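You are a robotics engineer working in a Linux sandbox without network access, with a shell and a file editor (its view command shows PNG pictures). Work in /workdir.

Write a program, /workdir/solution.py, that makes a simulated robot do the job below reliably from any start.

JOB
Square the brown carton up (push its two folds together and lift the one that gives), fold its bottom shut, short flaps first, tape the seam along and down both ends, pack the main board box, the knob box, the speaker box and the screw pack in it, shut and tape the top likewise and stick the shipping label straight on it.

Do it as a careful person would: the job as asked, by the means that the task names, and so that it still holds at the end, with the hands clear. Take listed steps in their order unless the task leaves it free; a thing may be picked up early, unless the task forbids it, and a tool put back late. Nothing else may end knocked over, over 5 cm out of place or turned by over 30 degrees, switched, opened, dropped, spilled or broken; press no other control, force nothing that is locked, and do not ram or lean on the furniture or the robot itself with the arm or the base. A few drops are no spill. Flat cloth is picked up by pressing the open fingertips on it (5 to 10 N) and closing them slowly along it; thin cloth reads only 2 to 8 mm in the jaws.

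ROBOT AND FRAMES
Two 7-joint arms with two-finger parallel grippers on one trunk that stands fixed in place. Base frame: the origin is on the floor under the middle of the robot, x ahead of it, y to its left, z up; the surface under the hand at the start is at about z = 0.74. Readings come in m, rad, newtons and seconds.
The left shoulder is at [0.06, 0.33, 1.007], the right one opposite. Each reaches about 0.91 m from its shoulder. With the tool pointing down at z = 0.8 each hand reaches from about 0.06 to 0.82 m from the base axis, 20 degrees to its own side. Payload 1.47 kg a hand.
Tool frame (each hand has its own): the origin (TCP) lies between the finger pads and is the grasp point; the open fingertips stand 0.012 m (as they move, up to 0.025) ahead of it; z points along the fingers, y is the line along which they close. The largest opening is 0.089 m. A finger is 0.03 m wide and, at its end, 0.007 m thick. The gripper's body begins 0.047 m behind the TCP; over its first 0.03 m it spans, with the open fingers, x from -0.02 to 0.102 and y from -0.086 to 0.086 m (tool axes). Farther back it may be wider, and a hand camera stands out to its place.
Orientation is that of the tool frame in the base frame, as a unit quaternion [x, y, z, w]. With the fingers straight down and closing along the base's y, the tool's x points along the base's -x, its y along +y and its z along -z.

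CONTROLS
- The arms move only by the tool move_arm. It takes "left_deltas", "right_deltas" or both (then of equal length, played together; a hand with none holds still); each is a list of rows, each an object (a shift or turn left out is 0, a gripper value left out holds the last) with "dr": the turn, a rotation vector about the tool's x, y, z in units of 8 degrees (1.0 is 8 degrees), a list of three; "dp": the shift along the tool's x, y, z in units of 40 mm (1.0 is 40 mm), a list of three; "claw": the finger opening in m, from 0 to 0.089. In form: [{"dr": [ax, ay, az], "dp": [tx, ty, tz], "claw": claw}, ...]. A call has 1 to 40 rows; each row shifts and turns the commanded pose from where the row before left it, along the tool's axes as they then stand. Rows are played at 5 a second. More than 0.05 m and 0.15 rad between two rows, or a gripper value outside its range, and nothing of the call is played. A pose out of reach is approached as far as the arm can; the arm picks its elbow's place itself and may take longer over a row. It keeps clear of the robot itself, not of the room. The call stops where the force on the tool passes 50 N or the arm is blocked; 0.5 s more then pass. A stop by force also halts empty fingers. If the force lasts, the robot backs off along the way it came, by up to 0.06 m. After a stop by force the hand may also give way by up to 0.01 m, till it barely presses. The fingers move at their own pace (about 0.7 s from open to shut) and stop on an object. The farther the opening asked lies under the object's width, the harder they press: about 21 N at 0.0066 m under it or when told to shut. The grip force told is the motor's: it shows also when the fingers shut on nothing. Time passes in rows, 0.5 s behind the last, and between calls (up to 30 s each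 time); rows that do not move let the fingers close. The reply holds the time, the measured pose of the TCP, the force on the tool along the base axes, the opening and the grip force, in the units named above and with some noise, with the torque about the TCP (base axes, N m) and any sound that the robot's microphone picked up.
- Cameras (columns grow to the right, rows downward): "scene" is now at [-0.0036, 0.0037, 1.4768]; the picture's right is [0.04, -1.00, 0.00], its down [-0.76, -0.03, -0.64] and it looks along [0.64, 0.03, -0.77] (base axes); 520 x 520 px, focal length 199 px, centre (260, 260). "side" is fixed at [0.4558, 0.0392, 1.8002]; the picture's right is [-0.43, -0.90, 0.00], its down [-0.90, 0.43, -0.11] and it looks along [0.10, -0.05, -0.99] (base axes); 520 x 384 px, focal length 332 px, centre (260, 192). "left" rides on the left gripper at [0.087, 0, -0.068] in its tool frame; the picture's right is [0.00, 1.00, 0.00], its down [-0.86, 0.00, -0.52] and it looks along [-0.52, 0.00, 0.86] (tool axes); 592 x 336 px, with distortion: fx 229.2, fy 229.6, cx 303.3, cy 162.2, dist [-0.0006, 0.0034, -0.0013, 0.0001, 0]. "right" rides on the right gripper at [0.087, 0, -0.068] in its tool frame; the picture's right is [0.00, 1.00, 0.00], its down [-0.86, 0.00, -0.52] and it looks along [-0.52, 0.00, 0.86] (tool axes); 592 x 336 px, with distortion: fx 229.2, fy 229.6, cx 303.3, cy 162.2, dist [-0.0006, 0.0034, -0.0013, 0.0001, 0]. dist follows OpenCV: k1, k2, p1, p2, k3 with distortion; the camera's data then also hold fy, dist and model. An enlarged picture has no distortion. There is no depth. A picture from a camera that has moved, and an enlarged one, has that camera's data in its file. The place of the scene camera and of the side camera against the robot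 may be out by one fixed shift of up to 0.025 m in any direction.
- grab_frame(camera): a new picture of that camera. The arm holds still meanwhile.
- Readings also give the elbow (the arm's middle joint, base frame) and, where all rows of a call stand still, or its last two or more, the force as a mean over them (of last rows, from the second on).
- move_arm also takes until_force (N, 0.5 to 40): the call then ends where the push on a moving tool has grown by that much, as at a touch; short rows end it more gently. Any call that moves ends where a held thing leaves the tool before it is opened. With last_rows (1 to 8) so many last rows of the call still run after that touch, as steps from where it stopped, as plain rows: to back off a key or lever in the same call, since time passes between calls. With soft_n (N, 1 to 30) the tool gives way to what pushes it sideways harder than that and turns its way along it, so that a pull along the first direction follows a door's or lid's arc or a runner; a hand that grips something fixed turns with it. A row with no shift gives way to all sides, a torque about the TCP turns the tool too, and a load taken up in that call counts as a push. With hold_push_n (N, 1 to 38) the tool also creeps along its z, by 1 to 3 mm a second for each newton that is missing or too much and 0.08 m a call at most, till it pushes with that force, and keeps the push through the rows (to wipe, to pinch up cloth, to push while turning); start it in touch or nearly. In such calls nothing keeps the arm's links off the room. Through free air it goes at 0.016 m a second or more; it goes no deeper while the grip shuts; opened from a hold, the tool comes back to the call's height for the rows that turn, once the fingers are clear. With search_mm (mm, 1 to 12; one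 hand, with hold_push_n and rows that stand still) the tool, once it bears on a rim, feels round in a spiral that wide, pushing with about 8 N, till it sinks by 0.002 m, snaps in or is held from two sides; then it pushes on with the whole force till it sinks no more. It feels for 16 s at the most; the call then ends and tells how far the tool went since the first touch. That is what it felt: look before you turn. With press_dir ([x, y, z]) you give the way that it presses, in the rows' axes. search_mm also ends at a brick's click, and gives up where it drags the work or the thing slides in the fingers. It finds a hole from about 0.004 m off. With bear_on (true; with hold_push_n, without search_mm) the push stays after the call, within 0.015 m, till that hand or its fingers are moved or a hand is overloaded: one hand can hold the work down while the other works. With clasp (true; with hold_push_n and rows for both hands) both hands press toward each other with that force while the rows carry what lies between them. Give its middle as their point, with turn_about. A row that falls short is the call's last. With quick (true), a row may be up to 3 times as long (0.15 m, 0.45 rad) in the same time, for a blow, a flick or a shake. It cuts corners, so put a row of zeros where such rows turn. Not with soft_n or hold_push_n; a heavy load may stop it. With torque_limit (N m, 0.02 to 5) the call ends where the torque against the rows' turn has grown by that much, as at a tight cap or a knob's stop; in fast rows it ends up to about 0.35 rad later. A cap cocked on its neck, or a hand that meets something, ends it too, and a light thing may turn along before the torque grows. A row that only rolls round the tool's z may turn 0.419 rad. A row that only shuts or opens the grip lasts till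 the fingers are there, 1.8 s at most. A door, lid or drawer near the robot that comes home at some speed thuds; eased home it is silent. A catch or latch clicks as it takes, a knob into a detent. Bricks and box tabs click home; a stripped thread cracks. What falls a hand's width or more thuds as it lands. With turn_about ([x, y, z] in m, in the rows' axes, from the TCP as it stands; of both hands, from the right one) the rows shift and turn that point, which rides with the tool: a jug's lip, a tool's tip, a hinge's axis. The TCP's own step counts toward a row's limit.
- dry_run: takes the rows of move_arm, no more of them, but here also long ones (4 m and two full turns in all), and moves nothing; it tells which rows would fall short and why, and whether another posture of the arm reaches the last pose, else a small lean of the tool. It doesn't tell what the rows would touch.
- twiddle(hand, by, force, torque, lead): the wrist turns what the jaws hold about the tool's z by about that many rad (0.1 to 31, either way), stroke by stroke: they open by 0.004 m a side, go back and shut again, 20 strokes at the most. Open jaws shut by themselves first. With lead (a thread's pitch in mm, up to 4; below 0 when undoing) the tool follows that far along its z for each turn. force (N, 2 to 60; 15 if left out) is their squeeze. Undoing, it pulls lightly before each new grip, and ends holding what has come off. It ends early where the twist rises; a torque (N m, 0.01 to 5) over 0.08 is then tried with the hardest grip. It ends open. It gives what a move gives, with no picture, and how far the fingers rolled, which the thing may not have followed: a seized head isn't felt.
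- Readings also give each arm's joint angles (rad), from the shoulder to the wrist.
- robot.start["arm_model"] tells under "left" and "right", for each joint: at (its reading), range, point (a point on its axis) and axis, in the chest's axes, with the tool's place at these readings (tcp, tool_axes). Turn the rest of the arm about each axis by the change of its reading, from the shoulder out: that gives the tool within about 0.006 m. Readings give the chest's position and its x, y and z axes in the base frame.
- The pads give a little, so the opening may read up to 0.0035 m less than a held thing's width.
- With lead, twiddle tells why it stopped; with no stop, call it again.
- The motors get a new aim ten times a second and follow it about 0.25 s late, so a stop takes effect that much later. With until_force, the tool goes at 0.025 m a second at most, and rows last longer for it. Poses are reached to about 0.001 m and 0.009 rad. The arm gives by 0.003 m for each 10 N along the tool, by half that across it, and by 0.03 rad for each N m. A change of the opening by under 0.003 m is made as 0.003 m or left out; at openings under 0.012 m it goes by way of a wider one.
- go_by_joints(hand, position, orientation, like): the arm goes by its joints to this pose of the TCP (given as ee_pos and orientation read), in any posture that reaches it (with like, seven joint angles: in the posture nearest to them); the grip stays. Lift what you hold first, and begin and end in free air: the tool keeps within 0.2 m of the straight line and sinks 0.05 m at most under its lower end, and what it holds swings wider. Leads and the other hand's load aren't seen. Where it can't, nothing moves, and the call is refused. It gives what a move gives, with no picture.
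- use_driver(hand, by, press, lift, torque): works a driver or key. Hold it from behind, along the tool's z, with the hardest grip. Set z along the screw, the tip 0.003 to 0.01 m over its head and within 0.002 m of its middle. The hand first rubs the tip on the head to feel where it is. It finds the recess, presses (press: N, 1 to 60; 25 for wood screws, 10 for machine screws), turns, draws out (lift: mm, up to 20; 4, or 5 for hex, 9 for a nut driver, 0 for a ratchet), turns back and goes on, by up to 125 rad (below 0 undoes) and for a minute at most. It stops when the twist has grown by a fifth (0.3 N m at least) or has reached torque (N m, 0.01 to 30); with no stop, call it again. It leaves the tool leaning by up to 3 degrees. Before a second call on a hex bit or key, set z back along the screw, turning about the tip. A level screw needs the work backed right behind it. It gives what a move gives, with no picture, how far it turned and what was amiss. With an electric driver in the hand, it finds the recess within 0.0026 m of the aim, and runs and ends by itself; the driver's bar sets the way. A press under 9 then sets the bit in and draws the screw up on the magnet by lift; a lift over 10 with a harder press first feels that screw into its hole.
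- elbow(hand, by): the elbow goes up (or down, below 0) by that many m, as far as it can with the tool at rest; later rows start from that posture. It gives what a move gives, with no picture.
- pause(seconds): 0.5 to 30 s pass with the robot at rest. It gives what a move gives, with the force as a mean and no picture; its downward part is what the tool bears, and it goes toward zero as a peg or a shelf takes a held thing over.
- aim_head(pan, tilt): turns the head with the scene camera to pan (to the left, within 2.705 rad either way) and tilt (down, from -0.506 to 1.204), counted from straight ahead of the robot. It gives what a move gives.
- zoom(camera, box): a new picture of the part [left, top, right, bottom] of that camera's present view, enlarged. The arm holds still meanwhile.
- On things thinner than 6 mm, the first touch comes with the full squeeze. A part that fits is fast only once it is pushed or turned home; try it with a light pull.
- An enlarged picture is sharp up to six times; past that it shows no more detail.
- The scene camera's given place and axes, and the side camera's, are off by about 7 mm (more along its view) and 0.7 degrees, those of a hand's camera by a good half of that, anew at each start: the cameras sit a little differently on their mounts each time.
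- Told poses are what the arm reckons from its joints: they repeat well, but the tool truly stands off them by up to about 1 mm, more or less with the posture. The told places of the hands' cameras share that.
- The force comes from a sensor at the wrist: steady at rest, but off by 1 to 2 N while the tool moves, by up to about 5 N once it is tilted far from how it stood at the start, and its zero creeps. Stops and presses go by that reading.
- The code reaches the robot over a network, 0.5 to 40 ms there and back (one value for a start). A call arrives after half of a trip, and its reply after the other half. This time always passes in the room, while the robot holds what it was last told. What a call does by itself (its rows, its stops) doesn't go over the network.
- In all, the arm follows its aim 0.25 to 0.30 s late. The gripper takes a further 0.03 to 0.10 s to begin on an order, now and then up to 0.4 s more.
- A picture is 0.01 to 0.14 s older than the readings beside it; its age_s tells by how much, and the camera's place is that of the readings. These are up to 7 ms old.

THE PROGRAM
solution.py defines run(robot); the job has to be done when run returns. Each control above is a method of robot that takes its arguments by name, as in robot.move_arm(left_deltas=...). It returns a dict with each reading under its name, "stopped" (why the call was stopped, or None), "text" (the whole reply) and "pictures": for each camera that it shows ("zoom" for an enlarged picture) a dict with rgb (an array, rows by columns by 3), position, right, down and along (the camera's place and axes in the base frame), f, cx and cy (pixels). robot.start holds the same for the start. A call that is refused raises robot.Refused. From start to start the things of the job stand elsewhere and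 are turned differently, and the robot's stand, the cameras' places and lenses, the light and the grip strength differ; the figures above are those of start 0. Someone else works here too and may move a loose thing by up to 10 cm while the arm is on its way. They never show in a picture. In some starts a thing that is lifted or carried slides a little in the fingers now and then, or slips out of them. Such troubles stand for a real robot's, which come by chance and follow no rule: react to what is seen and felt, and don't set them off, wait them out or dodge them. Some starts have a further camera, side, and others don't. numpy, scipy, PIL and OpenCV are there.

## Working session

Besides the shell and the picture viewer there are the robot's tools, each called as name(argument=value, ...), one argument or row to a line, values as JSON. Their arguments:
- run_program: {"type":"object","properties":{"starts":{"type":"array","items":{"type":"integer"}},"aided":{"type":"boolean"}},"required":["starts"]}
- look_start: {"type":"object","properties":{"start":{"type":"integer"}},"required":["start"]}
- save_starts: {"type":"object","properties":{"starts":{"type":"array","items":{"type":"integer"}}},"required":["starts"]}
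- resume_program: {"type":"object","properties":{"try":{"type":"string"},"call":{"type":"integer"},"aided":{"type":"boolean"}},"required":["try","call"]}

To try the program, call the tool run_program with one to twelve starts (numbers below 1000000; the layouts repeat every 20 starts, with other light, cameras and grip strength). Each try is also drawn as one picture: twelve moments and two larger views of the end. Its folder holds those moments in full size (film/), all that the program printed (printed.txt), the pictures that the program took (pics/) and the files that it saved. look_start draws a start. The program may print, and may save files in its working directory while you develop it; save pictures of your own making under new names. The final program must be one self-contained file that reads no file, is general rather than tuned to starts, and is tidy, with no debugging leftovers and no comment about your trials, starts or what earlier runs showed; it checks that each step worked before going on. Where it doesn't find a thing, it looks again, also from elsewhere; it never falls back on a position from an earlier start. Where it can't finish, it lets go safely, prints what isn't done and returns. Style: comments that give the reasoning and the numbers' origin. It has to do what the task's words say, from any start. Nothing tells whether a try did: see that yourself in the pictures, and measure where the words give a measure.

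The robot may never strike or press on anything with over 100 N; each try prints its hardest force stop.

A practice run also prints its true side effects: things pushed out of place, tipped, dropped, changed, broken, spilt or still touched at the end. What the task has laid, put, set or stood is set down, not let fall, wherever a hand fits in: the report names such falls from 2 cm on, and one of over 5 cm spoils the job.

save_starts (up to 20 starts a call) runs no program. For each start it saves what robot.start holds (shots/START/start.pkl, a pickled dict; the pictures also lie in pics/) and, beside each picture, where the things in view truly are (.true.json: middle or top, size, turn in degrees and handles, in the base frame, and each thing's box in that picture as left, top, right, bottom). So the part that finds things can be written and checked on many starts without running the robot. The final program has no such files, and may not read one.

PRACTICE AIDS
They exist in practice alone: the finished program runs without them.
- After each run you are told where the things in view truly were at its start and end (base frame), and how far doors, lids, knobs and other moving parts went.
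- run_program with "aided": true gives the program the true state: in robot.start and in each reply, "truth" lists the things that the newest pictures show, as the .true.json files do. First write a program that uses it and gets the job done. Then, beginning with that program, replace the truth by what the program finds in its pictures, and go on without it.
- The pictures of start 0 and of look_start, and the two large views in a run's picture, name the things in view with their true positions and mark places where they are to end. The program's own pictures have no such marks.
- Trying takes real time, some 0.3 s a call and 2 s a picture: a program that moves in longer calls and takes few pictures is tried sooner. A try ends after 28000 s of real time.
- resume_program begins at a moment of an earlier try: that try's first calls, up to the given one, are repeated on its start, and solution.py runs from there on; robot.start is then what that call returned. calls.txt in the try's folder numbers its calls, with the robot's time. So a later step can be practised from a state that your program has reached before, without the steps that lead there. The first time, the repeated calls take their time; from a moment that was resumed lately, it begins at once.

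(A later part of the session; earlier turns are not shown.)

```bash
cd /workdir/src; sed -n 280,500p p5.py
```

```text
            for hand in HANDS if room > -0.003 else ():
                if self.is_easy(hand, [at.backed(0.13), at]):
                    for target in free[:12]:
                        to = target.pose.then(grasp)
                        if self.room(name, to, width) > 0.01 and self.is_easy(hand, [to.raised(0.1), to]):
                            self.take(hand, name, grasp, width)
                            self.set_down(hand, target)
                            self.bot.park(hand)
                            return
        raise Stuck('the %s cannot be taken' % name)

    # ------------------------------------------------------------ moving the carton

    def approach(self, **paths):
        """Brings the hands to the starts of their paths, and makes sure that the carton has not been moved meanwhile."""
        spot = self.scene.spots['carton']
        for hand, path in paths.items():
            self.bot.reach(hand, *path)
        if not self.scene.stands('carton'):
            self.bot.park(*paths)
            self.scene.locate('carton', turn=45)
            expect(self.scene.spots['carton'].matches(spot, 0.004, 2), 'the carton has been moved')
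            for hand, path in paths.items():
                self.bot.reach(hand, *path)

    def see_carton(self, shut=False, hands=HANDS):
        self.scene.locate('carton', standing(self.height, shut), hands=hands, turn=45)
        return rim_of(self.scene.spots['carton'], self.height)

    def square_up(self):
        if self.scene.shapes['carton'] is FLAT:
            self.make_room()
            self.push_folds()
        expect(abs(self.lean_of_tube()) < 8, 'the carton does not stay square')

    def lean_of_tube(self, around=None):
        tube = self.scene.locate('carton', TUBE, around, 0.05, (), 20)
        return math.degrees(math.asin(tube.R[:, 2] @ tube.R[:, 0]))

    def push_folds(self):
        """Pushes the folds together and lifts the one that gives.

        Card springs back by half at first and less the longer it is held, so the walls are held at 135 degrees
        till they stay square."""
        bot, spot, sunk = self.bot, self.scene.spots['carton'], {}
        middle = rim_of(spot, 0)
        rim = middle._replace(c=middle.at(h=self.squeeze_place()))

        def way(*angles):
            return {h: [squeezing(rim, h, angle).raised(sunk.get(h, 0)) for angle in angles] for h in HANDS}

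        beside = {hand: beside_fold(rim, hand) for hand in HANDS}
        self.approach(**{h: [beside[h].raised(0.1), beside[h]] + path for h, path in way(32, 50, 88, 120).items()})
        bot.move(**{h: beside[h].raised(0.04) for h in HANDS}, claw=0, rest=3)
        for hand in HANDS:    # the folds are only 7 mm thick, so the table's height is felt
            bot.touch(hand, beside[hand].raised(-0.01), 4)
            sunk[hand] = bot.pose(hand).p[2] - beside[hand].p[2] + (0.0004 if hand == 'left' else 0.002)
            print('sunk', hand, sunk[hand])
            expect(sunk[hand] < 0.0035, 'a finger did not get down beside the fold')
        bot.move(**{h: beside[h].raised(sunk[h]) for h in HANDS}, rest=3)
        zero = self.squeeze(rim.m)
        bot.move(**way(2), step=0.002, rest=3)
        bite = self.squeeze(rim.m) - zero
        bot.move(**way(5, 8, 12, 16, 20, 26, 32), step=0.003, rest=3)
        print('bite', bite, self.squeeze(rim.m) - zero)
        if not 6 < self.squeeze(rim.m) - zero < bite + 4:    # a carton that tilts in one piece presses back harder
            bot.move(**way(26, 20, 12, 2), step=0.005)
            bot.move(**beside, step=0.005)
            raise Stuck('the fold does not give')
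        bot.move(**way(38, 44, *range(50, 121, 10)), step=0.006, turn=0.06)
        arc, hold = [squeezing(rim, 'right', angle, 120) for angle in range(120, 49, -10)], 10
        for _ in range(4):
            bot.call('pause', seconds=hold)
            bot.move(right=arc, step=0.008)
            bot.call('pause', seconds=2)
            lean = self.lean_of_tube(Spot(*middle.at(-0.13)[:2], spot.yaw))
            print('lean', lean)
            if lean > -2:
                break
            hold = min(-0.8 * lean, 15)
            bot.move(right=arc[::-1], step=0.008)
        bot.leave(left=rim.m * 0.02 + Z * 0.04, right=Z * 0.04)
        bot.leave(left=rim.m * 0.02 + Z * 0.18, right=Z * 0.08)

    def squeeze(self, across):
        """The force between the hands; across points from the right one to the left."""
        return (self.bot.force('left') - self.bot.force('right')) @ across / 2

    def carry(self, hold, across, goal, height):
        """Clasps the carton between the half-open fingers of both hands, and stands it at goal with its rim at height.

        hold(hand, share, lift, out) is a hand's pose at a share of the way, out from the wall along across."""
        bot, shares = self.bot, np.linspace(0, 1, 19)

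        def both(*how):
            return {hand: hold(hand, *how) for hand in HANDS}

        self.approach(**{h: [hold(h, 0, 0.12, 0.045), hold(h, 0, 0, 0.02)] + [hold(h, t, 0.04, 0) for t in shares[::2]]
                         + [hold(h, 1, 0, 0), hold(h, 1, 0.1, 0.04)] for h in HANDS})
        bot.move(**both(0, 0.11, 0.04), claw=0.06, rest=2)
        bot.move(**both(0, 0, 0.015), step=0.02, rest=3)
        zero = self.squeeze(across)
        for out in np.arange(0.003, -0.0111, -0.002):
            bot.move(**both(0, 0, out), step=0.003, rest=3)
            if self.squeeze(across) - zero > 7.5:
                break
        print('squeeze', out, self.squeeze(across) - zero)
        expect(self.squeeze(across) - zero > 5, 'the hands do not meet the carton')
        bot.move(**both(0, 0.04, out), step=0.008)
        bot.move(**{h: [hold(h, t, 0.04, out) for t in shares] + [hold(h, 1, 0.01, out)] for h in HANDS}, step=0.012, turn=0.09)
        self.height = height
        self.scene.note('carton', standing(height), goal)
        bot.move(**both(1, -0.001, out), step=0.003, rest=2)
        bot.move(**both(1, 0, 0.03), step=0.005)
        bot.sync(*HANDS)
        bot.move(**both(1, 0.1, 0.04))

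    def tip_up(self):
        """Tips the lying carton onto its top flaps, which brings the bottom flaps up."""
        def hold(hand, share, lift, out):
            m, (c, s) = heading(start.yaw + (self.across.yaw - start.yaw) * share), cs(90 * share)
            centre = middle + (self.across.pose.p - middle) * share
            centre[2] = TABLE + lift + WIDE * c + (END - 0.001) * s
            R = rot(m, 90 * share - 50) @ leaning(SIDE[hand] * m, 50, SIDE[hand] * m)
            return placing((-0.015, 0, fingertip(0.06)), centre + SIDE[hand] * m * (LONG + out), R)

        if self.scene.shapes['carton'] is TUBE:
            middle, start = self.scene.locate('carton', turn=45).carries((0, 0, WIDE)), self.scene.spots['carton']
            self.carry(hold, heading(start.yaw), self.across, UPENDED)
        self.see_carton()

    def turn_over(self):
        """Rolls the carton half a turn between the hands. They lean from 30 degrees up to 30 down on the way,
        so that they come from above at both ends, and bear on whichever edge of the fingertips leads."""
        def hold(hand, share, lift, out):
            (c, s), outward, lean = cs(180 * share), SIDE[hand] * rim.h, 30 - 60 * share
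            height = lift + LONG * s + (0.112 * c if c > 0 else -0.0795 * c)
            roll, edge = rot(rim.h, -180 * share), math.copysign(0.015, lean)
            point = vec(spot.x, spot.y, TABLE + height) + roll @ (outward * (WIDE + out) + Z * edge)
            return placing((-edge, 0, fingertip(0.06)), point, roll @ frame(-outward * cs(lean)[0] - Z * cs(lean)[1], -Z))

        if self.height == UPENDED:
            rim, spot = self.see_carton(shut=True), self.scene.spots['carton']
            self.carry(hold, rim.h, spot, UPRIGHT)
        rim = self.see_carton()
        expect(self.taped(rim, (LONG,), (-0.085, -0.075)), "the tape's end is not at the carton's foot")

    def swing(self, goal):
        """Takes the carton by the top of a long flap and turns it to the goal."""
        bot = self.bot
        self.see_carton()
        spot = self.scene.spots['carton']
        if spot.matches(goal, 0.012, 4):
            return
        way = [top_pinch(rim_of(Spot(*(vec(*spot) + (vec(*goal) - spot) * t)), self.height)) for t in np.linspace(0, 1, 8)]
        bot.park('left')
        self.approach(right=[way[0].raised(0.07)] + way + [way[-1].raised(0.07)])
        bot.grip('right', 0.06)
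        bot.move(right=way[0], step=0.015)
        bot.grip('right', 0)
        bot.move(right=[pose.raised(0.002) for pose in way] + way[-1:], step=0.01, turn=0.06, rest=2)
        bot.grip('right', 0.04)
        bot.sync('right')
        bot.leave(right=Z * 0.07)
        self.scene.note('carton', standing(self.height), goal)
        self.see_carton()
        expect(self.scene.spots['carton'].matches(goal, 0.012, 4), 'the carton did not follow the hand')

    # ------------------------------------------------------------ closing

    def fold_short_flaps(self):
        """Folds both at once, so that their pushes cancel. Held well past level, they stay low."""
        bot = self.bot
        self.swing(self.across)
        rim = rim_of(self.scene.spots['carton'], self.height)

        def way(*angles):
            return {h: [folding(rim.at(SIDE[h] * 0.115), SIDE[h] * rim.m, a, 40 - min(a, 90) / 4) for a in angles] for h in HANDS}

        self.approach(**{h: [path[0].raised(0.07)] + path for h, path in way(-20, 30, 80, 118).items()})
        bot.move(**{h: [path[0].raised(0.06), path[0]] for h, path in way(-20).items()}, step=0.015, claw=0, rest=3)
        zero = {h: bot.force(h) for h in HANDS}
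        bot.move(**way(*range(-10, 111, 10), 118), step=0.01, rest=3)
        pushes = [np.linalg.norm(bot.force(h) - zero[h]) for h in HANDS]
        print('pushes', pushes)
        bot.call('pause', seconds=10)
        bot.move(**way(100, 80, 60, 40), step=0.01)
        bot.leave(left=Z * 0.08, right=Z * 0.08)
        expect(min(pushes) > 2, 'a short flap was not felt')

    def fold_far_flap(self):
        """The short flaps stand up a little and would catch the long one, so the right hand holds both down."""
        bot = self.bot
        self.swing(self.across)
        rim = rim_of(self.scene.spots['carton'], self.height)
        pin = placing((-0.015, 0, 0.014), rim.at(h=-0.005, z=-0.003), leaning(-rim.h, 15, rim.h))
        pinch, ready = side_pinch(rim, 0), side_pinch(rim, 0).shifted(rim.m * 0.05)
        bot.park('right')
        self.approach(left=[ready.raised(0.1), ready] + [side_pinch(rim, a) for a in (0, 40, 75)],
                      right=[pin.raised(0.13), pin])
        bot.grip('right', 0.085)
        bot.move(left=[ready, pinch], step=0.015, claw=0.04)
        bot.grip('left', 0)
        bot.move(right=pin.raised(0.045), step=0.02, rest=3)
        zero = bot.force('right')
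        bot.move(right=pin, step=0.008, rest=3)
        print('pin', bot.force('right') - zero)
        expect(1.2 < (bot.force('right') - zero)[2] < 25, 'the short flaps are not where they should be')
        bot.move(left=[side_pinch(rim, a) for a in range(5, 46, 5)], step=0.006)
        bot.leave(right=Z * 0.13 - rim.h * 0.03)
        bot.move(left=[side_pinch(rim, a) for a in range(50, 76, 5)], step=0.006)
        bot.call('pause', seconds=6)
        bot.move(left=[side_pinch(rim, a) for a in range(70, 44, -5)], step=0.006)
        bot.grip('left', 0.03)
        bot.leave(left=rim.m * 0.06)
        bot.leave(left=Z * 0.08)

    def fold_last_flap(self):
        """The left hand pins its flap, and with it the carton, while the right hand folds the other."""
        bot = self.bot
        self.swing(self.along)
```

```bash
cd /workdir/src; cat p1.py p2.py
```

```text
"""Squares a flat carton up, shuts and tapes its bottom, packs it, shuts and tapes its top and labels it.

Lengths are in m, angles in degrees (joints in rad), forces in N. Places are in the base frame.
"""
import math
import re
from typing import NamedTuple

import cv2
import numpy as np
from scipy.optimize import least_squares
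from scipy.spatial.transform import Rotation

X, Y, Z = np.eye(3)
TABLE = 0.74
HANDS = ('left', 'right')
SIDE = {'left': 1, 'right': -1}


class Stuck(Exception):
    """A step did not work."""


def expect(condition, trouble):
    if not condition:
        raise Stuck(trouble)


# ---------------------------------------------------------------- geometry

def vec(*values):
    return np.array(values, float)


def unit(v):
    return v / np.linalg.norm(v)


def cs(angle):
    return math.cos(math.radians(angle)), math.sin(math.radians(angle))


def rot(axis, angle):
    return Rotation.from_rotvec(unit(axis) * math.radians(angle)).as_matrix()


def heading(yaw):
    return vec(*cs(yaw), 0)


def wrapped(angle, period=360):
    return (angle + period / 2) % period - period / 2


def frame(z, x):
    """Tool axes with the fingers along z and the camera's side as near to x as can be."""
    z = unit(z)
    x = unit(x - z * (z @ x))
    return np.column_stack([x, np.cross(z, x), z])


def leaning(side, angle, x):
    """Tool axes that point down, with the wrist leant over toward side."""
    c, s = cs(angle)
    return frame(-Z * c - side * s, x)


def block(xs, ys, zs):
    return np.array([(x, y, z) for x in xs for y in ys for z in zs], float)


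class Pose(NamedTuple):
    p: np.ndarray
    R: np.ndarray

    def shifted(self, by):
        return Pose(self.p + by, self.R)

    def raised(self, dz):
        return self.shifted(Z * dz)

    def carries(self, points):
        return self.p + np.asarray(points) @ self.R.T

    def backed(self, by):
        return self.shifted(-by * self.R[:, 2])

    def then(self, local):
        return Pose(self.carries(local.p), self.R @ local.R)

    def inverse(self):
        return Pose(-self.p @ self.R, self.R.T)


def placing(local, point, R):
    """The pose with axes R that brings the tool's point local to point."""
    return Pose(point - R @ vec(*local), R)


def rows_between(a, b, step, turn):
    angle = np.linalg.norm(Rotation.from_matrix(a.R.T @ b.R).as_rotvec())
    return max(1, math.ceil(np.linalg.norm(b.p - a.p) / step), math.ceil(angle / turn))


def line(a, b, n):
    turn = Rotation.from_matrix(a.R.T @ b.R).as_rotvec()
    return [Pose(a.p + (b.p - a.p) * t, a.R @ Rotation.from_rotvec(turn * t).as_matrix())
            for t in np.arange(1, n + 1) / n]


def subdivided(poses):
    return poses[:1] + [p for a, b in zip(poses, poses[1:]) for p in line(a, b, rows_between(a, b, 0.04, 0.15))]


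class Spot(NamedTuple):
    """Where a thing stands on the table and how it is turned."""
    x: float
    y: float
    yaw: float

    @property
    def pose(self):
        return Pose(vec(self.x, self.y, TABLE), rot(Z, self.yaw))

    def gap(self, other):
        return math.hypot(self.x - other.x, self.y - other.y)

    def matches(self, other, distance, angle, period=360):
        return self.gap(other) < distance and abs(wrapped(self.yaw - other.yaw, period)) < angle


class Solid(NamedTuple):
    """An upright box on the table that the arms keep clear of."""
    spot: Spot
    size: tuple

    def distance(self, points):
        p, R = self.spot.pose
        local = (points - p) @ R
        over = np.stack([abs(local[..., 0]) - self.size[0] / 2, abs(local[..., 1]) - self.size[1] / 2,
                         local[..., 2] - self.size[2]], -1)
        return np.linalg.norm(np.maximum(over, 0), axis=-1) + np.minimum(over.max(-1), 0)


def clearance(points, solids):
    """How far each point is from the nearest of the solids and the table."""
    return np.min([points[..., 2] - TABLE] + [s.distance(points) for s in solids], 0)


def gap(outline, poses, solids):
    """How near an outline comes to the solids on its way through the poses."""
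    points = np.vstack([pose.carries(outline) for pose in subdivided(list(poses))])
    return min([s.distance(points).min() for s in solids], default=1)


# ---------------------------------------------------------------- arms

def fingertip(opening):
    """How far the fingertips stand ahead of the TCP; they swing forward as they close."""
    return float(np.interp(opening, (0, 0.03, 0.06, 0.089), (0.0243, 0.025, 0.021, 0.012)))


TIP = fingertip(0)


def hand_outline(opening):
    """Points on the outside of a hand, in its tool frame: fingers, knuckles, body, plug and camera."""
    tip, finger, knuckle = fingertip(opening), opening / 2 + 0.007, 0.05 + 0.4 * opening
    return np.vstack([block((-0.015, 0, 0.015), (-finger, finger), (tip, tip - 0.015)),
                      block((-0.015, 0.015), (-finger - 0.006, finger + 0.006), (tip - 0.03,)),
                      block((-0.018, 0.018), (-knuckle, knuckle), (tip - 0.045, tip - 0.07)),
                      block((-0.036, 0, 0.036), (-0.05, 0, 0.05), (-0.045, -0.1, -0.15)),
                      block((-0.058,), (-0.02, 0.02), (-0.075, -0.115)),
                      block((0.07, 0.098), (-0.013, 0.013), (-0.0615,)),
                      block((0.111,), (-0.013, 0.013), (-0.083,))])


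# The room that the points along an arm should have, from the upper arm to the wrist.
BERTH = vec(*[0.1] * 8, 0.085, 0.05)


class Arm:
    """The kinematics of one arm. Every method works on a batch of postures."""

    def __init__(self, model, chest):
        self.at = np.array(model['at'])
        self.low, self.high = np.array(model['range']).T
        self.points = chest.carries(model['point'])
        self.axes = np.array([chest.R @ unit(vec(*a)) for a in model['axis']])
        self.tcp = chest.carries(model['tcp'])
        self.tool = chest.R @ Rotation.from_matrix(np.array(model['tool_axes']).T).as_matrix()
        self.crossers = [np.cross(np.eye(3), a) for a in self.axes]
        self.side = np.sign(self.points[0, 1])

    def forward(self, q):
        R, t = np.tile(np.eye(3), (len(q), 1, 1)), np.zeros((len(q), 3))
        points, axes = np.empty((len(q), 7, 3)), np.empty((len(q), 7, 3))
        for i, turn in enumerate((q - self.at).T[..., None, None]):
            points[:, i], axes[:, i] = R @ self.points[i] + t, R @ self.axes[i]
            K = self.crossers[i]
            R = R @ (np.eye(3) + np.sin(turn) * K + (1 - np.cos(turn)) * (K @ K))
            t = points[:, i] - R @ self.points[i]
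        return R @ self.tcp + t, R @ self.tool, points, axes

    def step(self, q, pose, damping=1e-5):
        """One least-motion step toward pose; a radian counts as 0.3 m."""
        p, R, points, axes = self.forward(q)
        error = np.hstack([pose.p - p, 0.3 * Rotation.from_matrix(pose.R @ R.transpose(0, 2, 1)).as_rotvec()])
        Jt = np.concatenate([np.cross(axes, p[:, None] - points), 0.3 * axes], 2)
        JJt = Jt.transpose(0, 2, 1) @ Jt
        dq = (Jt @ np.linalg.solve(JJt + damping * np.eye(6), error[..., None]))[..., 0]
        q = q + dq * np.minimum(1, 0.4 / (abs(dq).max(1, keepdims=True) + 1e-9))
        return q, np.linalg.norm(error, axis=1), JJt

    def pull(self, point, radius):
        """The level shift that brings a point within radius of the shoulder."""
        way = (point - self.points[1]) * (1, 1, 0)
        return -unit(way) * max(np.linalg.norm(way) - radius, 0)

    def postures(self, pose, count=200):
        """Postures with the elbow up that reach pose, from seeds spread over the joints' middle ranges."""
        spread = np.random.default_rng(0).uniform(-1, 1, (count, 7))
        q = vec(0, 0, 0, 1.7, 0, 1.0, 0) + spread * vec(1.3, 1.0, 1.3, 0.7, 1.8, 1.5, 2.8)
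        for _ in range(30):
            q, error, _ = self.step(q, pose, 1e-4)
            q = np.clip(q, self.low, self.high)
        return q[error < 0.002]

    def links(self, q):
        """Points along the links' axes, from the upper arm to the gripper's body."""
        p, R, points, _ = self.forward(q)
        knots = np.stack([points[:, i] for i in (0, 2, 3, 4, 6)] + [p - 0.1 * R[:, :, 2]], 1)
        shares = ((0, .35), (0, .7), (1, 0), (2, 0), (2, .2), (2, .4), (2, .6), (2, .8), (3, 0), (3, .5), (4, 0), (4, 1))
        return np.stack([knots[:, i] * (1 - t) + knots[:, i + 1] * t for i, t in shares], 1)

    def strain(self, q, path, solids, other):
        """Tracks path as the controller does and scores the worst moment: under 1 is easy, over 4 will fail."""
        worst = np.zeros(len(q))
        for pose in path:
            for _ in range(3):
                q, error, JJt = self.step(q, pose)
            links = self.links(q)
            agility = np.sqrt(np.maximum(np.linalg.eigvalsh(JJt)[:, 0], 0))
            shortfalls = (
                (10, 0.35 - np.minimum(q - self.low, self.high - q).min(1)),                  # joint limits
                (40, 0.06 - agility),                                                         # singular postures
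                (300, error - 0.002),                                                         # reach
                (30, 0.2 - np.linalg.norm(links[..., :2], axis=2).min(1)),                    # the trunk
                (30, 0.98 - links[:, 2:5, 2].min(1)),                                         # a hanging elbow
                (60, (BERTH - clearance(links[:, :-2], solids)).max(1)),                      # the room
                (30, 0.2 - np.linalg.norm(links[:, :, None] - other, axis=3).min((1, 2))),    # the other arm
                (1.5, 1.3 - links[:, 3, 2]), (2, 0.33 - links[:, 3, 1] * self.side))          # elbow high and outside
            worst = np.maximum(worst, sum(weight * np.maximum(lack, 0) for weight, lack in shortfalls))
        return worst


# Here the hands hide nothing on the table from the head, and every joint is near its middle.
PARK = {'left': Pose(vec(0.36, 0.48, 1.1), frame(-Z, X)), 'right': Pose(vec(0.36, -0.48, 1.1), frame(-Z, X))}


class Hold(NamedTuple):
    """What a hand holds. The grasp is the tool's pose in the thing's frame."""
    name: str
    grasp: Pose
    width: float
    corners: np.ndarray


class Bot:
    """Moves the hands by poses in the base frame."""

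    def __init__(self, robot):
        self.robot, self.last = robot, robot.start
        chest = Pose(vec(*self.last['chest position']), np.array(self.last['chest axes'], float).T)
        self.arms = {h: Arm(self.last['arm_model'][h], chest) for h in HANDS}
        self.solids = {}    # for each thing, the boxes that it fills
        self.held = {}      # by hand
        self.lost = {}      # for a thing that has slipped out, its pose at that moment
        self.heard = ''
        # Rows are relative to the commanded pose, which a pressing hand is not at, so it is kept here.
        self.aim = {h: self.pose(h) for h in HANDS}

    def pose(self, hand):
        return Pose(vec(*self.last[hand + '_ee_pos']), Rotation.from_quat(self.last[hand + '_orientation']).as_matrix())

    def force(self, hand):
        return vec(*self.last.get(hand + '_mean force', self.last[hand + '_contact_force']))

    def opening(self, hand):
        return self.last[hand + '_gripper_width']

    def joints(self, hand):
        return np.array([self.last[hand + '_joint angles']], float)

    def sync(self, *hands):
        for hand in hands:
            self.aim[hand] = self.pose(hand)

    def call(self, control, **arguments):
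        reply = getattr(self.robot, control)(**arguments)
        self.heard += ' '.join(re.findall(r'heard:.*', reply['text']))
        if 'left_ee_pos' in reply:
            self.last = reply
        for hand, hold in list(self.held.items()):
            if self.opening(hand) < hold.width - 0.006:
                self.lost[self.held.pop(hand).name] = self.pose(hand).then(hold.grasp.inverse())
                raise Stuck('the %s slipped out of the fingers' % hold.name)
        return reply

    def play(self, paths, claw=None, **options):
        """Plays up to 40 poses a hand in one call. Returns why it ended early, or None."""
        deltas = {}
        for hand, path in paths.items():
            opening = claw.get(hand) if isinstance(claw, dict) else claw
            deltas[hand + '_deltas'] = [
                {'dp': (a.R.T @ (b.p - a.p) / 0.04).tolist(),
                 'dr': (Rotation.from_matrix(a.R.T @ b.R).as_rotvec() / math.radians(8)).tolist(),
                 **({} if opening is None else {'claw': float(opening)})}
                for a, b in zip([self.aim[hand]] + path, path)]
            self.aim[hand] = path[-1]
        reply = self.call('move_arm', **deltas, **options)
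        why = reply['stopped'] or next((t for t in reply['text'].split('\n') if 'out of reach' in t), None)
        if why or 'hold_push_n' in options:
            self.sync(*paths)
        return why

    def rows(self, goals, step, turn):
        """Fills in the way from the present aims through the goals, in step for both hands."""
        paths = {h: [self.aim[h]] for h in goals}
        for poses in zip(*goals.values()):
            n = max(rows_between(paths[h][-1], pose, step, turn) for h, pose in zip(goals, poses))
            for hand, pose in zip(goals, poses):
                paths[hand] += line(paths[hand][-1], pose, n)
        return {h: path[1:] for h, path in paths.items()}

    def move(self, step=0.045, turn=0.14, rest=0, claw=None, **goals):
        """Moves left, right or both through a pose or a list of poses; rest adds still rows."""
        paths = self.rows({h: [g] if isinstance(g, Pose) else g for h, g in goals.items()}, step, turn)
        paths = {h: path + path[-1:] * rest for h, path in paths.items()}
        stops = 0
        while any(paths.values()):
            why = self.play({h: path[:40] for h, path in paths.items()}, claw)
            if not why:
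                paths = {h: path[40:] for h, path in paths.items()}
                continue
            # Fingers that come off a thing they only pressed on end the call as a lost load does; the move goes on.
            stops += 1
            if 'left the tool' not in why or stops > 3:
                raise Stuck('a move ended early: ' + why)
            row = re.search(r'row (\d+)', self.last['text'])
            paths = self.rows({h: path[int(row.group(1)) - 1 if row else 0:] for h, path in paths.items()}, 0.045, 0.14)

    def grip(self, hand, opening):
        self.play({hand: [self.aim[hand]] * 3}, opening)
        return self.opening(hand)

    def touch(self, hand, goal, force):
        """Moves slowly toward goal; tells whether something stopped the hand."""
        path = self.rows({hand: [goal]}, 0.004, 0.05)[hand]
        return any(self.play({hand: path[i:i + 40]}, until_force=force) for i in range(0, len(path), 40))

    def press(self, hand, force):
        """Presses straight down and keeps pressing while the other hand works."""
        self.play({hand: [self.aim[hand]] * 8}, hold_push_n=force, bear_on=True,
                  press_dir=(self.aim[hand].R.T @ -Z).tolist())

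    def leave(self, **shifts):
        """Backs off from what the hands touch; once they are free, they are where they are aimed."""
        self.move(**{h: self.aim[h].shifted(by) for h, by in shifts.items()}, step=0.03)
        self.sync(*shifts)

    def obstacles(self, *but):
        return [solid for name, solids in self.solids.items() if name not in but for solid in solids]

    def outline(self, hand):
        hold, own = self.held.get(hand), hand_outline(self.opening(hand))
        return np.vstack([own, hold.grasp.inverse().carries(hold.corners)]) if hold else own

    def is_clear(self, hand, poses):
        """Whether the hand passes everything by 2 cm, or at least by as much as at the way's ends."""
        other = HANDS[hand == 'left']
        points = np.array([pose.carries(self.outline(hand)) for pose in poses])
        theirs = self.pose(other).carries(self.outline(other))
        links = self.arms[other].links(self.joints(other))[0]
        gaps = np.min([clearance(points, self.obstacles()).min(1),
                       np.linalg.norm(points[:, :, None] - theirs, axis=3).min((1, 2)) - 0.02,
                       np.linalg.norm(points[:, :, None] - links, axis=3).min((1, 2)) - 0.06], 0)
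        return gaps.min() > min(0.02, gaps[0] - 0.003, gaps[-1] - 0.003)

    def plan(self, hand, path):
        """The postures at the start of path, best first, with their strains."""
        arm, other = self.arms[hand], HANDS[hand == 'left']
        starts = arm.postures(path[0])
        if not len(starts):
            return starts, np.array([np.inf])
        strains = arm.strain(starts, subdivided(path), self.obstacles(), self.arms[other].links(self.joints(other))[0])
        order = np.argsort(strains + 0.08 * abs(starts - self.joints(hand)).max(1))
        return starts[order], strains[order]

    def transit(self, hand, path):
        """Goes straight to the start of path if that leaves the arm fit for the rest, else by the joints."""
        arm, now, other = self.arms[hand], self.joints(hand), HANDS[hand == 'left']
        theirs = self.arms[other].links(self.joints(other))[0]
        starts, strains = self.plan(hand, path)
        expect(len(starts), 'the %s hand does not reach that far' % hand)
        straight = subdivided([self.pose(hand), path[0]])
        strain = arm.strain(now, straight[1:] + subdivided(path), self.obstacles(), theirs)[0]
        if strain < np.clip(strains[0] + 0.3, 2.2 * (hand in self.held), 4) and self.is_clear(hand, straight):
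            self.move(**{hand: path[0]}, rest=1)
            self.sync(hand)    # a small error in the turn that the rows start from adds up over a long way
            return True
        for q in starts[strains < strains[0] + 0.6][:25]:
            swing = now + (q - now) * np.linspace(0, 1, 25)[:, None]
            links = arm.links(swing)
            if (self.is_clear(hand, list(map(Pose, *arm.forward(swing)[:2])))
                    and (clearance(links[:, :-2], self.obstacles()) > 0.75 * BERTH).all()
                    and np.linalg.norm(links[:, :, None] - theirs, axis=3).min() > 0.14):
                try:
                    reply = self.call('go_by_joints', hand=hand, position=path[0].p.tolist(), like=q.tolist(),
                                      orientation=Rotation.from_matrix(path[0].R).as_quat().tolist())
                except self.robot.Refused:
                    continue
                self.sync(hand)
                if reply['stopped'] and 'left the tool' not in reply['stopped']:
                    raise Stuck('the %s arm was stopped: %s' % (hand, reply['stopped']))
                return True
        return False

    def reach(self, hand, *path):
        """Brings a free hand to the first pose, in a posture from which it can follow the others."""
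        self.sync(hand)
        path = list(path)
        if self.transit(hand, path):
            return
        for via in (self.pose(hand).raised(0.1), PARK[hand]):
            if self.transit(hand, [via]) and self.transit(hand, path):
                return
        if not self.transit(hand, [path[0].raised(0.1)] + path):
            raise Stuck('the %s hand finds no clear way' % hand)
        self.move(**{hand: path[0]})

    def park(self, *hands):
        for hand in hands:
            if rows_between(self.pose(hand), PARK[hand], 0.01, 0.05) > 1:
                self.reach(hand, PARK[hand])
```

```bash
cd /workdir/src; cat p3.py p4.py p6.py
```

```text
# ---------------------------------------------------------------- things

# A colour is log(R/B), 2 log(G/sqrt(RB)) and a little of log brightness, each less the table's.
# Shade, exposure and a camera's colour cast drop out of the first two.
BROWN, ORANGE, BLUE = vec(0.74, 0.06, 0), vec(1.35, 0.26, 0), vec(-0.6, -0.03, 0)
WHITE, PINK, GREEN, YELLOW = vec(0.24, -0.05, 0), vec(0.47, -0.61, 0), vec(-0.08, 0.92, 0), vec(1.7, 1.04, 0)
PAPER, DARK = vec(0.19, -0.02, 0.05), vec(0.1, -0.05, -0.13)

# How far a fit may go from its first guess: shifts along x, y and z, turns about them, and leans of y and z toward x.
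ON_TABLE = vec(0.05, 0.05, 0, 0, 0, 0.5, 0, 0)
IN_HAND = vec(0.01, 0.003, 0.01, 0.01, 0.1, 0.02, 0, 0)
FLOATING, SKEWED, LEANING = (ON_TABLE + np.eye(8)[i] * spread for i, spread in ((2, 0.05), (6, 0.03), (7, 0.5)))


def box(x, y, z):
    """The corners of a box; a single number stands for plus and minus that."""
    return block(*[(-v, v) if np.isscalar(v) else v for v in (x, y, z)])


def drum(x, y, radius, z):
    return np.array([vec(x, y, level) + radius * heading(a) for a in range(0, 360, 15) for level in z])


class Shape(NamedTuple):
    """What a thing looks like, in its own frame, whose origin is on the table."""
    colour: np.ndarray
    parts: tuple            # convex parts whose common outline is looked for
    period: float = 180     # it looks the same when turned by this
    vague: tuple = ()       # parts of uncertain place that may hide some of that outline
    bulk: tuple = ()        # parts of other colours, which only count as obstacles
    ground: np.ndarray = vec(0, 0, 0)    # the colour that it is seen against
    give: np.ndarray = ON_TABLE

    @property
    def size(self):
        return np.ptp(np.vstack(self.parts), axis=0)

    def solids(self, spot):
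        ends = [(part.min(0), part.max(0)) for part in self.parts + self.vague + self.bulk]
        return [Solid(Spot(*spot.pose.carries((low + high) / 2)[:2], spot.yaw), (*(high - low)[:2], high[2]))
                for low, high in ends]


# Sizes are measured on the things. An item's long side is its x.
ITEMS = {'main board box': Shape(PINK, (box(0.0525, 0.026, (0, 0.026)),)),
         'knob box': Shape(WHITE, (box(0.039, 0.021, (0, 0.028)),)),
         'speaker box': Shape(GREEN, (box(0.023, 0.023, (0, 0.03)),), 90),
         'screw pack': Shape(YELLOW, (drum(0, 0, 0.023, (0, 0.033)),), 15)}


def on_its_side(shape):
    """An item may come to lie so when it falls."""
    _, width, height = shape.size
    return Shape(shape.colour, (shape.parts[0][:, (0, 2, 1)] + (0, -height / 2, width / 2),))


# The tape gun lies on its side. Its x runs from the handle to the roller, along the handle's middle.
GUN = Shape(BLUE, (box((-0.15, -0.025), 0.0102, (0.0145, 0.0435)), drum(0.037, 0.027, 0.0357, (0.0545,))), 360,
            bulk=(drum(0.037, 0.027, 0.0535, (0, 0.057)), box((0.03, 0.154), (-0.048, 0.005), (0, 0.058))))

# The label lies on the feeder and stands out over its front; x points from its front to its back.
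LABEL = Shape(PAPER, (box(0.057, 0.046, (0.075,)),), 360, bulk=(box((-0.033, 0.085), 0.06, (0, 0.075)),), ground=DARK)

# The leaflet leans back from its lower edge. Only its lower part is seen against the table.
SLOPE = 0.51
LEAFLET = Shape(WHITE, (np.vstack([box((SLOPE * z,), 0.21, (z,)) for z in (0, 0.118)]),), 360,
                vague=(np.vstack([box((SLOPE * z,), 0.21, (z,)) for z in (0.108, 0.265)]),
                       box((0.01, 0.193), 0.21, (0, 0.003))))

# The carton's x runs along its long walls. LONG and WIDE are half its outside, WALL is its height.
LONG, WIDE, WALL, FLAP = 0.119, 0.0935, 0.096, 0.092
END = WALL / 2 + FLAP
# The rim's height over the table: standing on the top flaps, and on the shut bottom. FLOOR is the floor's inside.
UPENDED, UPRIGHT, FLOOR = 0.187, 0.098, 0.008

# Flat, its origin is the middle of the long wall that lies on the table, and the fold at -x is a little raised.
FLAT = Shape(BROWN, (box(0.113, END, (0, 0.003)), box((-0.293, -0.067), END, (0.0105, 0.0135)),
                     np.vstack([box((0.113,), END - 0.004, (0.0065,)), box((-0.063,), END - 0.004, (0.0135,))]),
                     np.vstack([box((-0.117,), END - 0.004, (0,)), box((-0.293,), END - 0.004, (0.007,))]),
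                     np.vstack([box((0.115,), WALL / 2, (0, 0.0065)), box((-0.295,), WALL / 2, (0.007, 0.0135))])), 360)
TUBE = Shape(BROWN, (box(LONG - 0.004, END, (0, 2 * WIDE)), box(LONG, END - 0.008, (0.004, 2 * WIDE - 0.004))),
             give=LEANING)


STUCK_LABEL = Shape(PAPER, (box(0.057, 0.046, (UPRIGHT + 0.002,)),), ground=BROWN)


def standing(rim, shut=False):
    """The carton with its rim so high over the table."""
    flaps = () if shut else (box(LONG + 0.004, WIDE + 0.004, (rim + 0.004, rim + FLAP)),)
    walls = (box(LONG - 0.004, WIDE, (0.001, rim + 0.003 * shut)), box(LONG, WIDE - 0.004, (0.008, rim - 0.002)))
    return Shape(BROWN, walls, vague=flaps, give=SKEWED)


# ---------------------------------------------------------------- seeing

def moved(pose, by):
    lean = np.array([[1, by[6], math.sin(by[7])], [0, 1, 0], [0, 0, math.cos(by[7])]]) if len(by) > 6 else np.eye(3)
    return Pose(pose.carries(by[:3]), pose.R @ Rotation.from_rotvec(by[3:6]).as_matrix() @ lean)


def spot_of(pose):
    return Spot(*pose.p[:2], math.degrees(math.atan2(pose.R[1, 0], pose.R[0, 0])))


def sample(image, uv):
    return cv2.remap(image, np.float32(uv - 0.5), None, cv2.INTER_LINEAR, borderMode=cv2.BORDER_REPLICATE)


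class Edges(NamedTuple):
    """Points on a thing's outline, and where the picture shows its edge beside each."""
    local: np.ndarray
    normals: np.ndarray
    seen: np.ndarray
    sharp: np.ndarray

    def misfit(self, view, pose):
        return ((view.project(pose.carries(self.local)) - self.seen) * self.normals).sum(1)


class View:
    """A picture without distortion. The camera's axes are right, down and along."""

    def __init__(self, picture):
        self.told = self.camera = Pose(vec(*picture['position']),
                                       np.column_stack([picture[k] for k in ('right', 'down', 'along')]))
        self.f, self.centre = picture['f'], vec(picture['cx'], picture['cy'])
        self.size = vec(*picture['rgb'].shape[1::-1])
        r, g, b = np.log(cv2.GaussianBlur(np.float32(picture['rgb']), (0, 0), 0.7) + 4).transpose(2, 0, 1)
        self.colours = np.dstack([r - b, 2 * g - r - b, 0.05 * (r + g + b)])

    def project(self, points):
        local = (points - self.camera.p) @ self.camera.R
        return self.centre + self.f * local[..., :2] / np.maximum(local[..., 2:], 0.01)

    def onto(self, uv, z):
        """Where the rays through these pixels meet the level z."""
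        rays = np.hstack([(uv - self.centre) / self.f, np.ones((len(uv), 1))]) @ self.camera.R.T
        return self.camera.p + rays * (z - self.camera.p[2]) / rays[:, 2:]

    def shows(self, uv):
        return ((uv > 4) & (uv < self.size - 4)).all(-1)

    def scale(self, point):
        """Pixels to a metre, at this point."""
        return self.f / np.linalg.norm(point - self.camera.p)

    def likeness(self, colour, ground=vec(0, 0, 0)):
        apart = np.linalg.norm((self.colours - colour)[..., :2], axis=2)
        return np.float32(np.clip(1.15 - apart / np.linalg.norm(colour - ground), 0, 1))

    def depth(self, shape, point):
        """How far each pixel's colour lies along the way from the ground's to the thing's, with print closed over."""
        way, width = shape.colour - shape.ground, 2 * int(0.003 * self.scale(point)) + 1
        depth = np.float32(np.clip((self.colours - shape.ground) @ way / (way @ way), -0.1, 1.15))
        return cv2.morphologyEx(depth, cv2.MORPH_CLOSE, np.ones((width, width)))

    def outline(self, shape, pose):
        """Points every few pixels along the visible outline, in the thing's frame, with their outward normals."""
        hulls = []
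        for part in shape.parts + shape.vague:
            uv = self.project(pose.carries(part))
            order = cv2.convexHull(np.float32(uv), returnPoints=False)[:, 0]
            sides = np.roll(uv[order], -1, 0) - uv[order]
            lengths = np.linalg.norm(sides, axis=1)
            hulls.append((part[order], uv[order], sides[:, ::-1] * (1, -1) / lengths[:, None], lengths))
        local, normals = [], []
        for corners, _, outward, lengths in hulls[:len(shape.parts)]:
            for a, b, normal, count in zip(corners, np.roll(corners, -1, 0), outward, np.minimum(lengths // 5 + 1, 60)):
                local += [a + (b - a) * (k + 0.5) / count for k in range(int(count))]
                normals += [normal] * int(count)
        local, normals = np.array(local), np.array(normals)
        beside = self.project(pose.carries(local)) + 0.5 * normals
        free = self.shows(beside)
        for _, corners, outward, _ in hulls:
            free &= ((beside[:, None] - corners) * outward).sum(2).max(1) > 0
        return local[free], normals[free]

    def edges(self, shape, pose, reach, depth):
        """Looks across the outline, by reach either way, for the step from the thing's colour to the ground's."""
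        local, normals = self.outline(shape, pose)
        if len(local) < 10:
            return None
        uv, span = self.project(pose.carries(local)), max(reach * self.scale(pose.p), 3)
        across = np.arange(-span - 3, span + 3, 0.25)
        profiles = sample(depth, uv[:, None] + across[:, None] * normals[:, None])
        slope = np.arange(-12, 13) * np.exp(-(np.arange(-12, 13) / 7) ** 2)
        steps = cv2.filter2D(profiles, -1, -2 * slope[None] / abs(slope).sum())
        best = (steps * (1 - 0.5 * abs(across) / span) * (abs(across) <= span)).argmax(1)
        return Edges(local, normals, uv + across[best, None] * normals, steps[np.arange(len(best)), best] > 0.2)

    def fit(self, shape, guess):
        """Moves the outline onto the picture's edges. Returns the pose and the share of the outline borne out."""
        depth, give, by = self.depth(shape, guess.p), shape.give, np.zeros(8)
        for reach in np.geomspace(min(shape.size[:2].min() / 3, 0.04), 0.003, 5):
            edges = self.edges(shape, moved(guess, by * give), reach, depth)
            if edges is None:
                return guess, 0
            slack = max(reach * self.scale(guess.p) / 4, 0.7)
            by = least_squares(lambda t: np.append(edges.misfit(self, moved(guess, t * give)) * edges.sharp / slack, t),
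                               by, loss='cauchy', max_nfev=12).x
        pose = moved(guess, by * give)
        near = abs(edges.misfit(self, pose)) < max(0.0025 * self.scale(pose.p), 1.5)
        inside = sample(self.likeness(shape.colour, shape.ground), (edges.seen - 2 * edges.normals)[None])[0]
        return pose, np.mean(near & edges.sharp & (inside > 0.35))

    def search(self, shape, around, radius, yaws, allowed=lambda spot: True):
        """The best fit within radius of around. Fits start where a stencil of the outline best matches the colour."""
        cell, level = shape.size[:2].min() / 12, TABLE + np.vstack(shape.parts)[:, 2].mean()
        rim = int(np.linalg.norm(np.vstack(shape.parts), axis=1).max() / cell) + 4
        steps = np.arange(-int(radius / cell) - rim, int(radius / cell) + rim + 1) * cell
        grid = np.dstack([*np.meshgrid(around[0] + steps, around[1] + steps), np.full((len(steps),) * 2, level)])
        uv = self.project(grid)
        alike = self.likeness(shape.colour, shape.ground) * self.depth(shape, Spot(*around).pose.p).clip(0, 1)
        plan = sample(alike, uv) * self.shows(uv)
        matches = []
        for yaw in yaws:
            stencil = np.zeros((2 * rim + 1,) * 2, np.float32)
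            for part in shape.parts + shape.vague:
                shadow = self.onto(self.project(Spot(*around[:2], yaw).pose.carries(part)), level)[:, :2] - vec(*around[:2])
                cv2.fillConvexPoly(stencil, cv2.convexHull(np.int32(np.round(shadow / cell + rim))), 1)
            border = cv2.dilate(stencil, np.ones((5, 5))) - stencil
            matches.append(cv2.matchTemplate(np.float32(plan), stencil / stencil.sum() - border / border.sum(), cv2.TM_CCORR))
        matches, fits = np.array(matches), [(None, 0)]
        for _ in range(6):
            turn, row, column = np.unravel_index(matches.argmax(), matches.shape)
            if matches[turn, row, column] < 0.1:
                break
            matches[:, max(row - 5, 0):row + 6, max(column - 5, 0):column + 6] = 0
            pose, share = self.fit(shape, Spot(*grid[row + rim, column + rim, :2], yaws[turn]).pose)
            if allowed(spot_of(pose)):
                fits.append((pose, share))
        return max(fits, key=lambda fit: fit[1])

    def table_colour(self):
        """The table fills a good third of the work area, and but for the gun's handle nothing there is bluer."""
        uv = self.project(block(np.arange(0.45, 0.7, 0.01), np.arange(-0.6, 0.35, 0.01), (TABLE,)))
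        colours = sample(self.colours, uv[None, self.shows(uv)])[0]
        ranked = colours[colours[:, 0].argsort()]
        return np.median(ranked[len(ranked) // 10:len(ranked) // 3], 0)


def calibrate(views, guess):
    """Finds how each camera sits on its mount from (camera, view) pairs of the flat carton.

    A hand camera's errors change sides when the hand is turned round, so the views together fix the carton's
    place; the carton in turn fixes the scene camera. The spreads are those stated for the cameras."""
    cameras = ('scene',) + HANDS
    spread = np.concatenate([[0.02] * 3, [0.01] * 3] + [[0.003] * 3, [0.005] * 3] * 2 + [ON_TABLE])

    def place(t):
        mounts = dict(zip(cameras, (t * spread)[:18].reshape(3, 6)))
        for camera, view in views:
            view.camera = moved(view.told, mounts[camera])
        return mounts, moved(guess, (t * spread)[18:])

    # Each view is first fitted alone, so that its edges are the right ones whatever its camera's error.
    sights = []
    for _, view in views:
        pose = view.fit(FLAT._replace(give=vec(0.01, 0.01, 0.02, 0.02, 0.02, 0.02, 0, 0)), view.fit(FLAT, guess)[0])[0]
        sights.append((view, view.edges(FLAT, pose, 0.003, view.depth(FLAT, pose.p))))
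    if any(edges is None for _, edges in sights):
        return None, None, 1

    def misfits(t):
        pose = place(t)[1]
        return np.concatenate([edges.misfit(view, pose)[edges.sharp] / view.scale(pose.p) for view, edges in sights])

    t = np.zeros(len(spread))
    for slack in (0.01, 0.002):
        t = least_squares(lambda t: np.append(misfits(t) / slack, t), t, loss='soft_l1').x
    return (*place(t), np.median(abs(misfits(t))))

class Scene:
    """Takes the pictures, and keeps where the things were last seen."""

    def __init__(self, bot):
        self.bot, self.shapes, self.spots = bot, {}, {}
        self.whole = {hand: View(bot.last['pictures'][hand]) for hand in HANDS}
        self.rides = {hand: bot.pose(hand).inverse().then(self.whole[hand].told) for hand in HANDS}
        self.mounts = {camera: np.zeros(6) for camera in ('scene',) + HANDS}
        self.tints = {}      # the table's colour in each camera
        self.table = None    # the table's outline
        self.fallen = set()

    def note(self, name, shape, spot):
        self.shapes[name], self.spots[name], self.bot.solids[name] = shape, spot, shape.solids(spot)
        return spot

    def view(self, camera, points):
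        """An enlarged picture of these points."""
        whole = self.whole[camera]
        if camera in HANDS:
            self.bot.call('pause', seconds=0.5)    # a picture is older than the readings, so the hand has to rest
            whole.camera = self.bot.pose(camera).then(self.rides[camera])
        uv = whole.project(points)
        half = whole.size / 2 * np.clip((np.ptp(uv, axis=0) / whole.size).max(), 1 / 6, 0.98)
        middle = np.clip((uv.min(0) + uv.max(0)) / 2, half, whole.size - half)
        corners = np.append(middle - half, middle + half).clip(0, np.tile(whole.size, 2))
        view = View(self.bot.call('zoom', camera=camera, box=corners.tolist())['pictures']['zoom'])
        view.camera = moved(view.told, self.mounts[camera])
        if camera not in self.tints:
            self.tints[camera] = view.table_colour()
        view.colours -= self.tints[camera]
        return view

    def view_of(self, shape, around, radius, camera='scene'):
        return self.view(camera, np.vstack([Spot(*around).pose.carries(np.vstack(shape.parts)) + corner
                                            for corner in box(radius + 0.015, radius + 0.015, (0,))]))

    def margin(self, point):
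        """How far inside the table's edge a point lies."""
        return cv2.pointPolygonTest(self.table, (float(point[0]), float(point[1])), True)

    def look(self, name, shape, around, radius, camera='scene', turn=180):
        """Looks for a thing within radius and turn of around. Returns its pose, or None."""
        def allowed(spot):
            inside = name not in ('carton', 'leaflet') and clearance(spot.pose.p + Z * 0.02, self.bot.obstacles(name, *ITEMS)) < 0
            return self.margin(spot) > -0.02 and not inside and abs(wrapped(spot.yaw - around.yaw, shape.period)) < turn + 10

        yaws = around.yaw + np.arange(-min(turn, shape.period / 2), min(turn, shape.period / 2) + 1, 10)
        view, shapes = self.view_of(shape, around, radius, camera), [shape]
        if name in ITEMS and name in self.fallen:
            shapes, yaws = [ITEMS[name], on_its_side(ITEMS[name])], around.yaw + np.arange(-90, 90, 10)
        pose, share, shape = max((view.search(s, around, radius, yaws, allowed) + (s,) for s in shapes), key=lambda f: f[1])
        if share < 0.6:
            return None
        if radius > 2 * shape.size.max():    # it was small in that picture
            return self.look(name, shape, spot_of(pose), 0.02, camera, 20)
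        spot = spot_of(pose)
        self.note(name, shape, spot._replace(yaw=around.yaw + wrapped(spot.yaw - around.yaw, shape.period)))
        return pose

    def overlook(self, hand, around, height=0.3):
        """Holds a hand's camera straight over a place, or as near to that as the arm reaches."""
        arm, point = self.bot.arms[hand], vec(around[0], around[1], TABLE)
        eye = point + Z * height + arm.pull(point, 0.72)
        camera = Pose(eye, frame(point - eye, np.cross(point - arm.points[1], Z)))
        self.bot.reach(hand, camera.then(self.rides[hand].inverse()))
        self.bot.grip(hand, 0.089)

    def locate(self, name, shape=None, around=None, radius=0.12, hands=HANDS, turn=180):
        """Finds a thing from the head; failing that with these hands out of the way, and then from above."""
        shape, around = shape or self.shapes[name], around or self.spots[name]
        pose = self.look(name, shape, around, radius, turn=turn)
        if pose is None and hands:
            self.bot.park(*hands)
            pose = self.look(name, shape, around, radius + 0.1, turn=turn)
        if pose is not None and name in self.fallen:    # how it lies now is seen better from near by
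            pose, around = None, self.spots[name]
        places = [(around.x, around.y), *block((0.45, 0.75), (0.25, -0.15, -0.55), (0,))]
        for place in places:
            hand = 'left' if place[1] > -0.1 else 'right'
            if pose is None and hand in set(hands) - set(self.bot.held) and math.dist(place[:2], around[:2]) < radius + 0.25:
                self.overlook(hand, place, 0.3 + shape.size[2] * 0.6)
                pose = self.look(name, shape, Spot(*place[:2], around.yaw), 0.25, hand, turn)
                self.bot.park(hand)
        expect(pose is not None, 'the %s is not to be seen' % name)
        self.fallen.discard(name)
        return pose

    def stands(self, name, distance=0.004, angle=2):
        """Whether a thing still stands where it was seen, though arms may hide half of it now."""
        shape, spot = self.shapes[name], self.spots[name]
        pose, share = self.view_of(shape, spot, 0.02).fit(shape, spot.pose)
        return share > 0.3 and spot_of(pose).matches(spot, distance, angle, shape.period)

    def in_hand(self, hand):
        """The pose of the gun in the hand that holds it, in the frame that it was meant to have there."""
        shape, meant = GUN._replace(give=IN_HAND), self.bot.pose(hand).then(self.bot.held[hand].grasp.inverse())
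        pose, share = self.view(hand, meant.carries(np.vstack(shape.parts))).fit(shape, meant)
        print('in hand', moved_by(meant.inverse().then(pose)), share)
        return meant.inverse().then(pose)

    def survey(self):
        """Finds the table and all things on it, and calibrates the cameras."""
        bot = self.bot
        bot.call('aim_head', pan=0.0, tilt=0.95)
        bot.park(*HANDS)
        self.whole['scene'] = View(bot.call('grab_frame', camera='scene')['pictures']['scene'])
        self.trace_table()
        # The head's height is known only to some 3 cm. How far off the table the carton seems to lie corrects it.
        pose = self.look('carton', FLAT._replace(give=FLOATING), Spot(0.5, -0.12, 90), 0.25, turn=50)
        if pose is not None:
            self.mounts['scene'][:3] -= (pose.p[2] - TABLE) * self.whole['scene'].told.R[2]
        self.locate('leaflet', LEAFLET, Spot(0.8, -0.15, 0), 0.25, (), turn=30)
        self.locate('carton', FLAT, Spot(0.5, -0.12, 90), 0.25, turn=50)
        self.calibrate()
        self.trace_table()
        self.locate('leaflet', hands=(), turn=10)
        self.locate('label', LABEL, Spot(0.68, 0.12, 0), 0.25, turn=50)
        self.locate('gun', GUN, Spot(0.58, -0.55, 0), 0.22)
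        for name, shape in ITEMS.items():
            self.locate(name, shape, Spot(0.56, 0.1, 0), 0.33)

    def trace_table(self):
        """The table's outline is the hull of the large patches of its colour."""
        grid = block(np.arange(0.1, 1.2, 0.005), np.arange(-1, 0.7, 0.005), (TABLE,)).reshape(220, -1, 3)
        view = self.view('scene', box((0.25, 1), (-0.8, 0.5), (TABLE,)))
        uv = view.project(grid)
        alike = np.linalg.norm(cv2.blur(sample(view.colours, uv), (3, 3)) * (1, 1, 1.8), axis=2) < 0.1
        patches = cv2.morphologyEx(np.uint8(alike & view.shows(uv)), cv2.MORPH_OPEN, np.ones((5, 5)))
        _, labels, stats, _ = cv2.connectedComponentsWithStats(patches)
        large = (stats[labels, cv2.CC_STAT_AREA] > 1000) & (labels > 0)
        expect(large.any(), 'the table is not to be seen')
        self.table = cv2.convexHull(np.float32(grid[large, :2]))

    def calibrate(self):
        """Each hand looks at the flat carton from both sides."""
        self.locate('carton', turn=20)
        spot, views = self.spots['carton'], []
        for hand in HANDS:
            for lean, x, back, height in ((31, -1, 0.1, 0.24), (0, 1, 0.08, 0.27)):
                local = Pose(vec(-0.09 + SIDE[hand] * 0.05, back, height), leaning(Y, lean, x * Y))
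                pose = spot.pose.then(local)
                self.bot.reach(hand, pose.shifted(self.bot.arms[hand].pull(pose.p, 0.64)))
                views.append((hand, self.view_of(FLAT, spot, 0.03, hand)))
            self.bot.park(hand)
        expect(self.stands('carton'), 'the carton has been moved')
        views.append(('scene', self.view_of(FLAT, spot, 0.03)))
        mounts, pose, misfit = calibrate(views, spot.pose)
        expect(misfit < 0.0005, 'the cameras do not agree')
        self.mounts = mounts
        self.note('carton', FLAT, spot_of(pose))


def run(robot):
    job = Job(robot)
    steps = job.steps()
    for done, (what, step) in enumerate(steps):
        for _ in range(3):
            try:
                step()
                break
            except (Stuck, robot.Refused) as trouble:
                print('Trouble trying to %s: %s' % (what, trouble))
                job.let_go(keep=('label',))
        else:
            job.let_go()
            print('Not done: ' + '; '.join(what for what, _ in steps[done:]))
            return
    print('The carton is packed, taped and labelled.')
```

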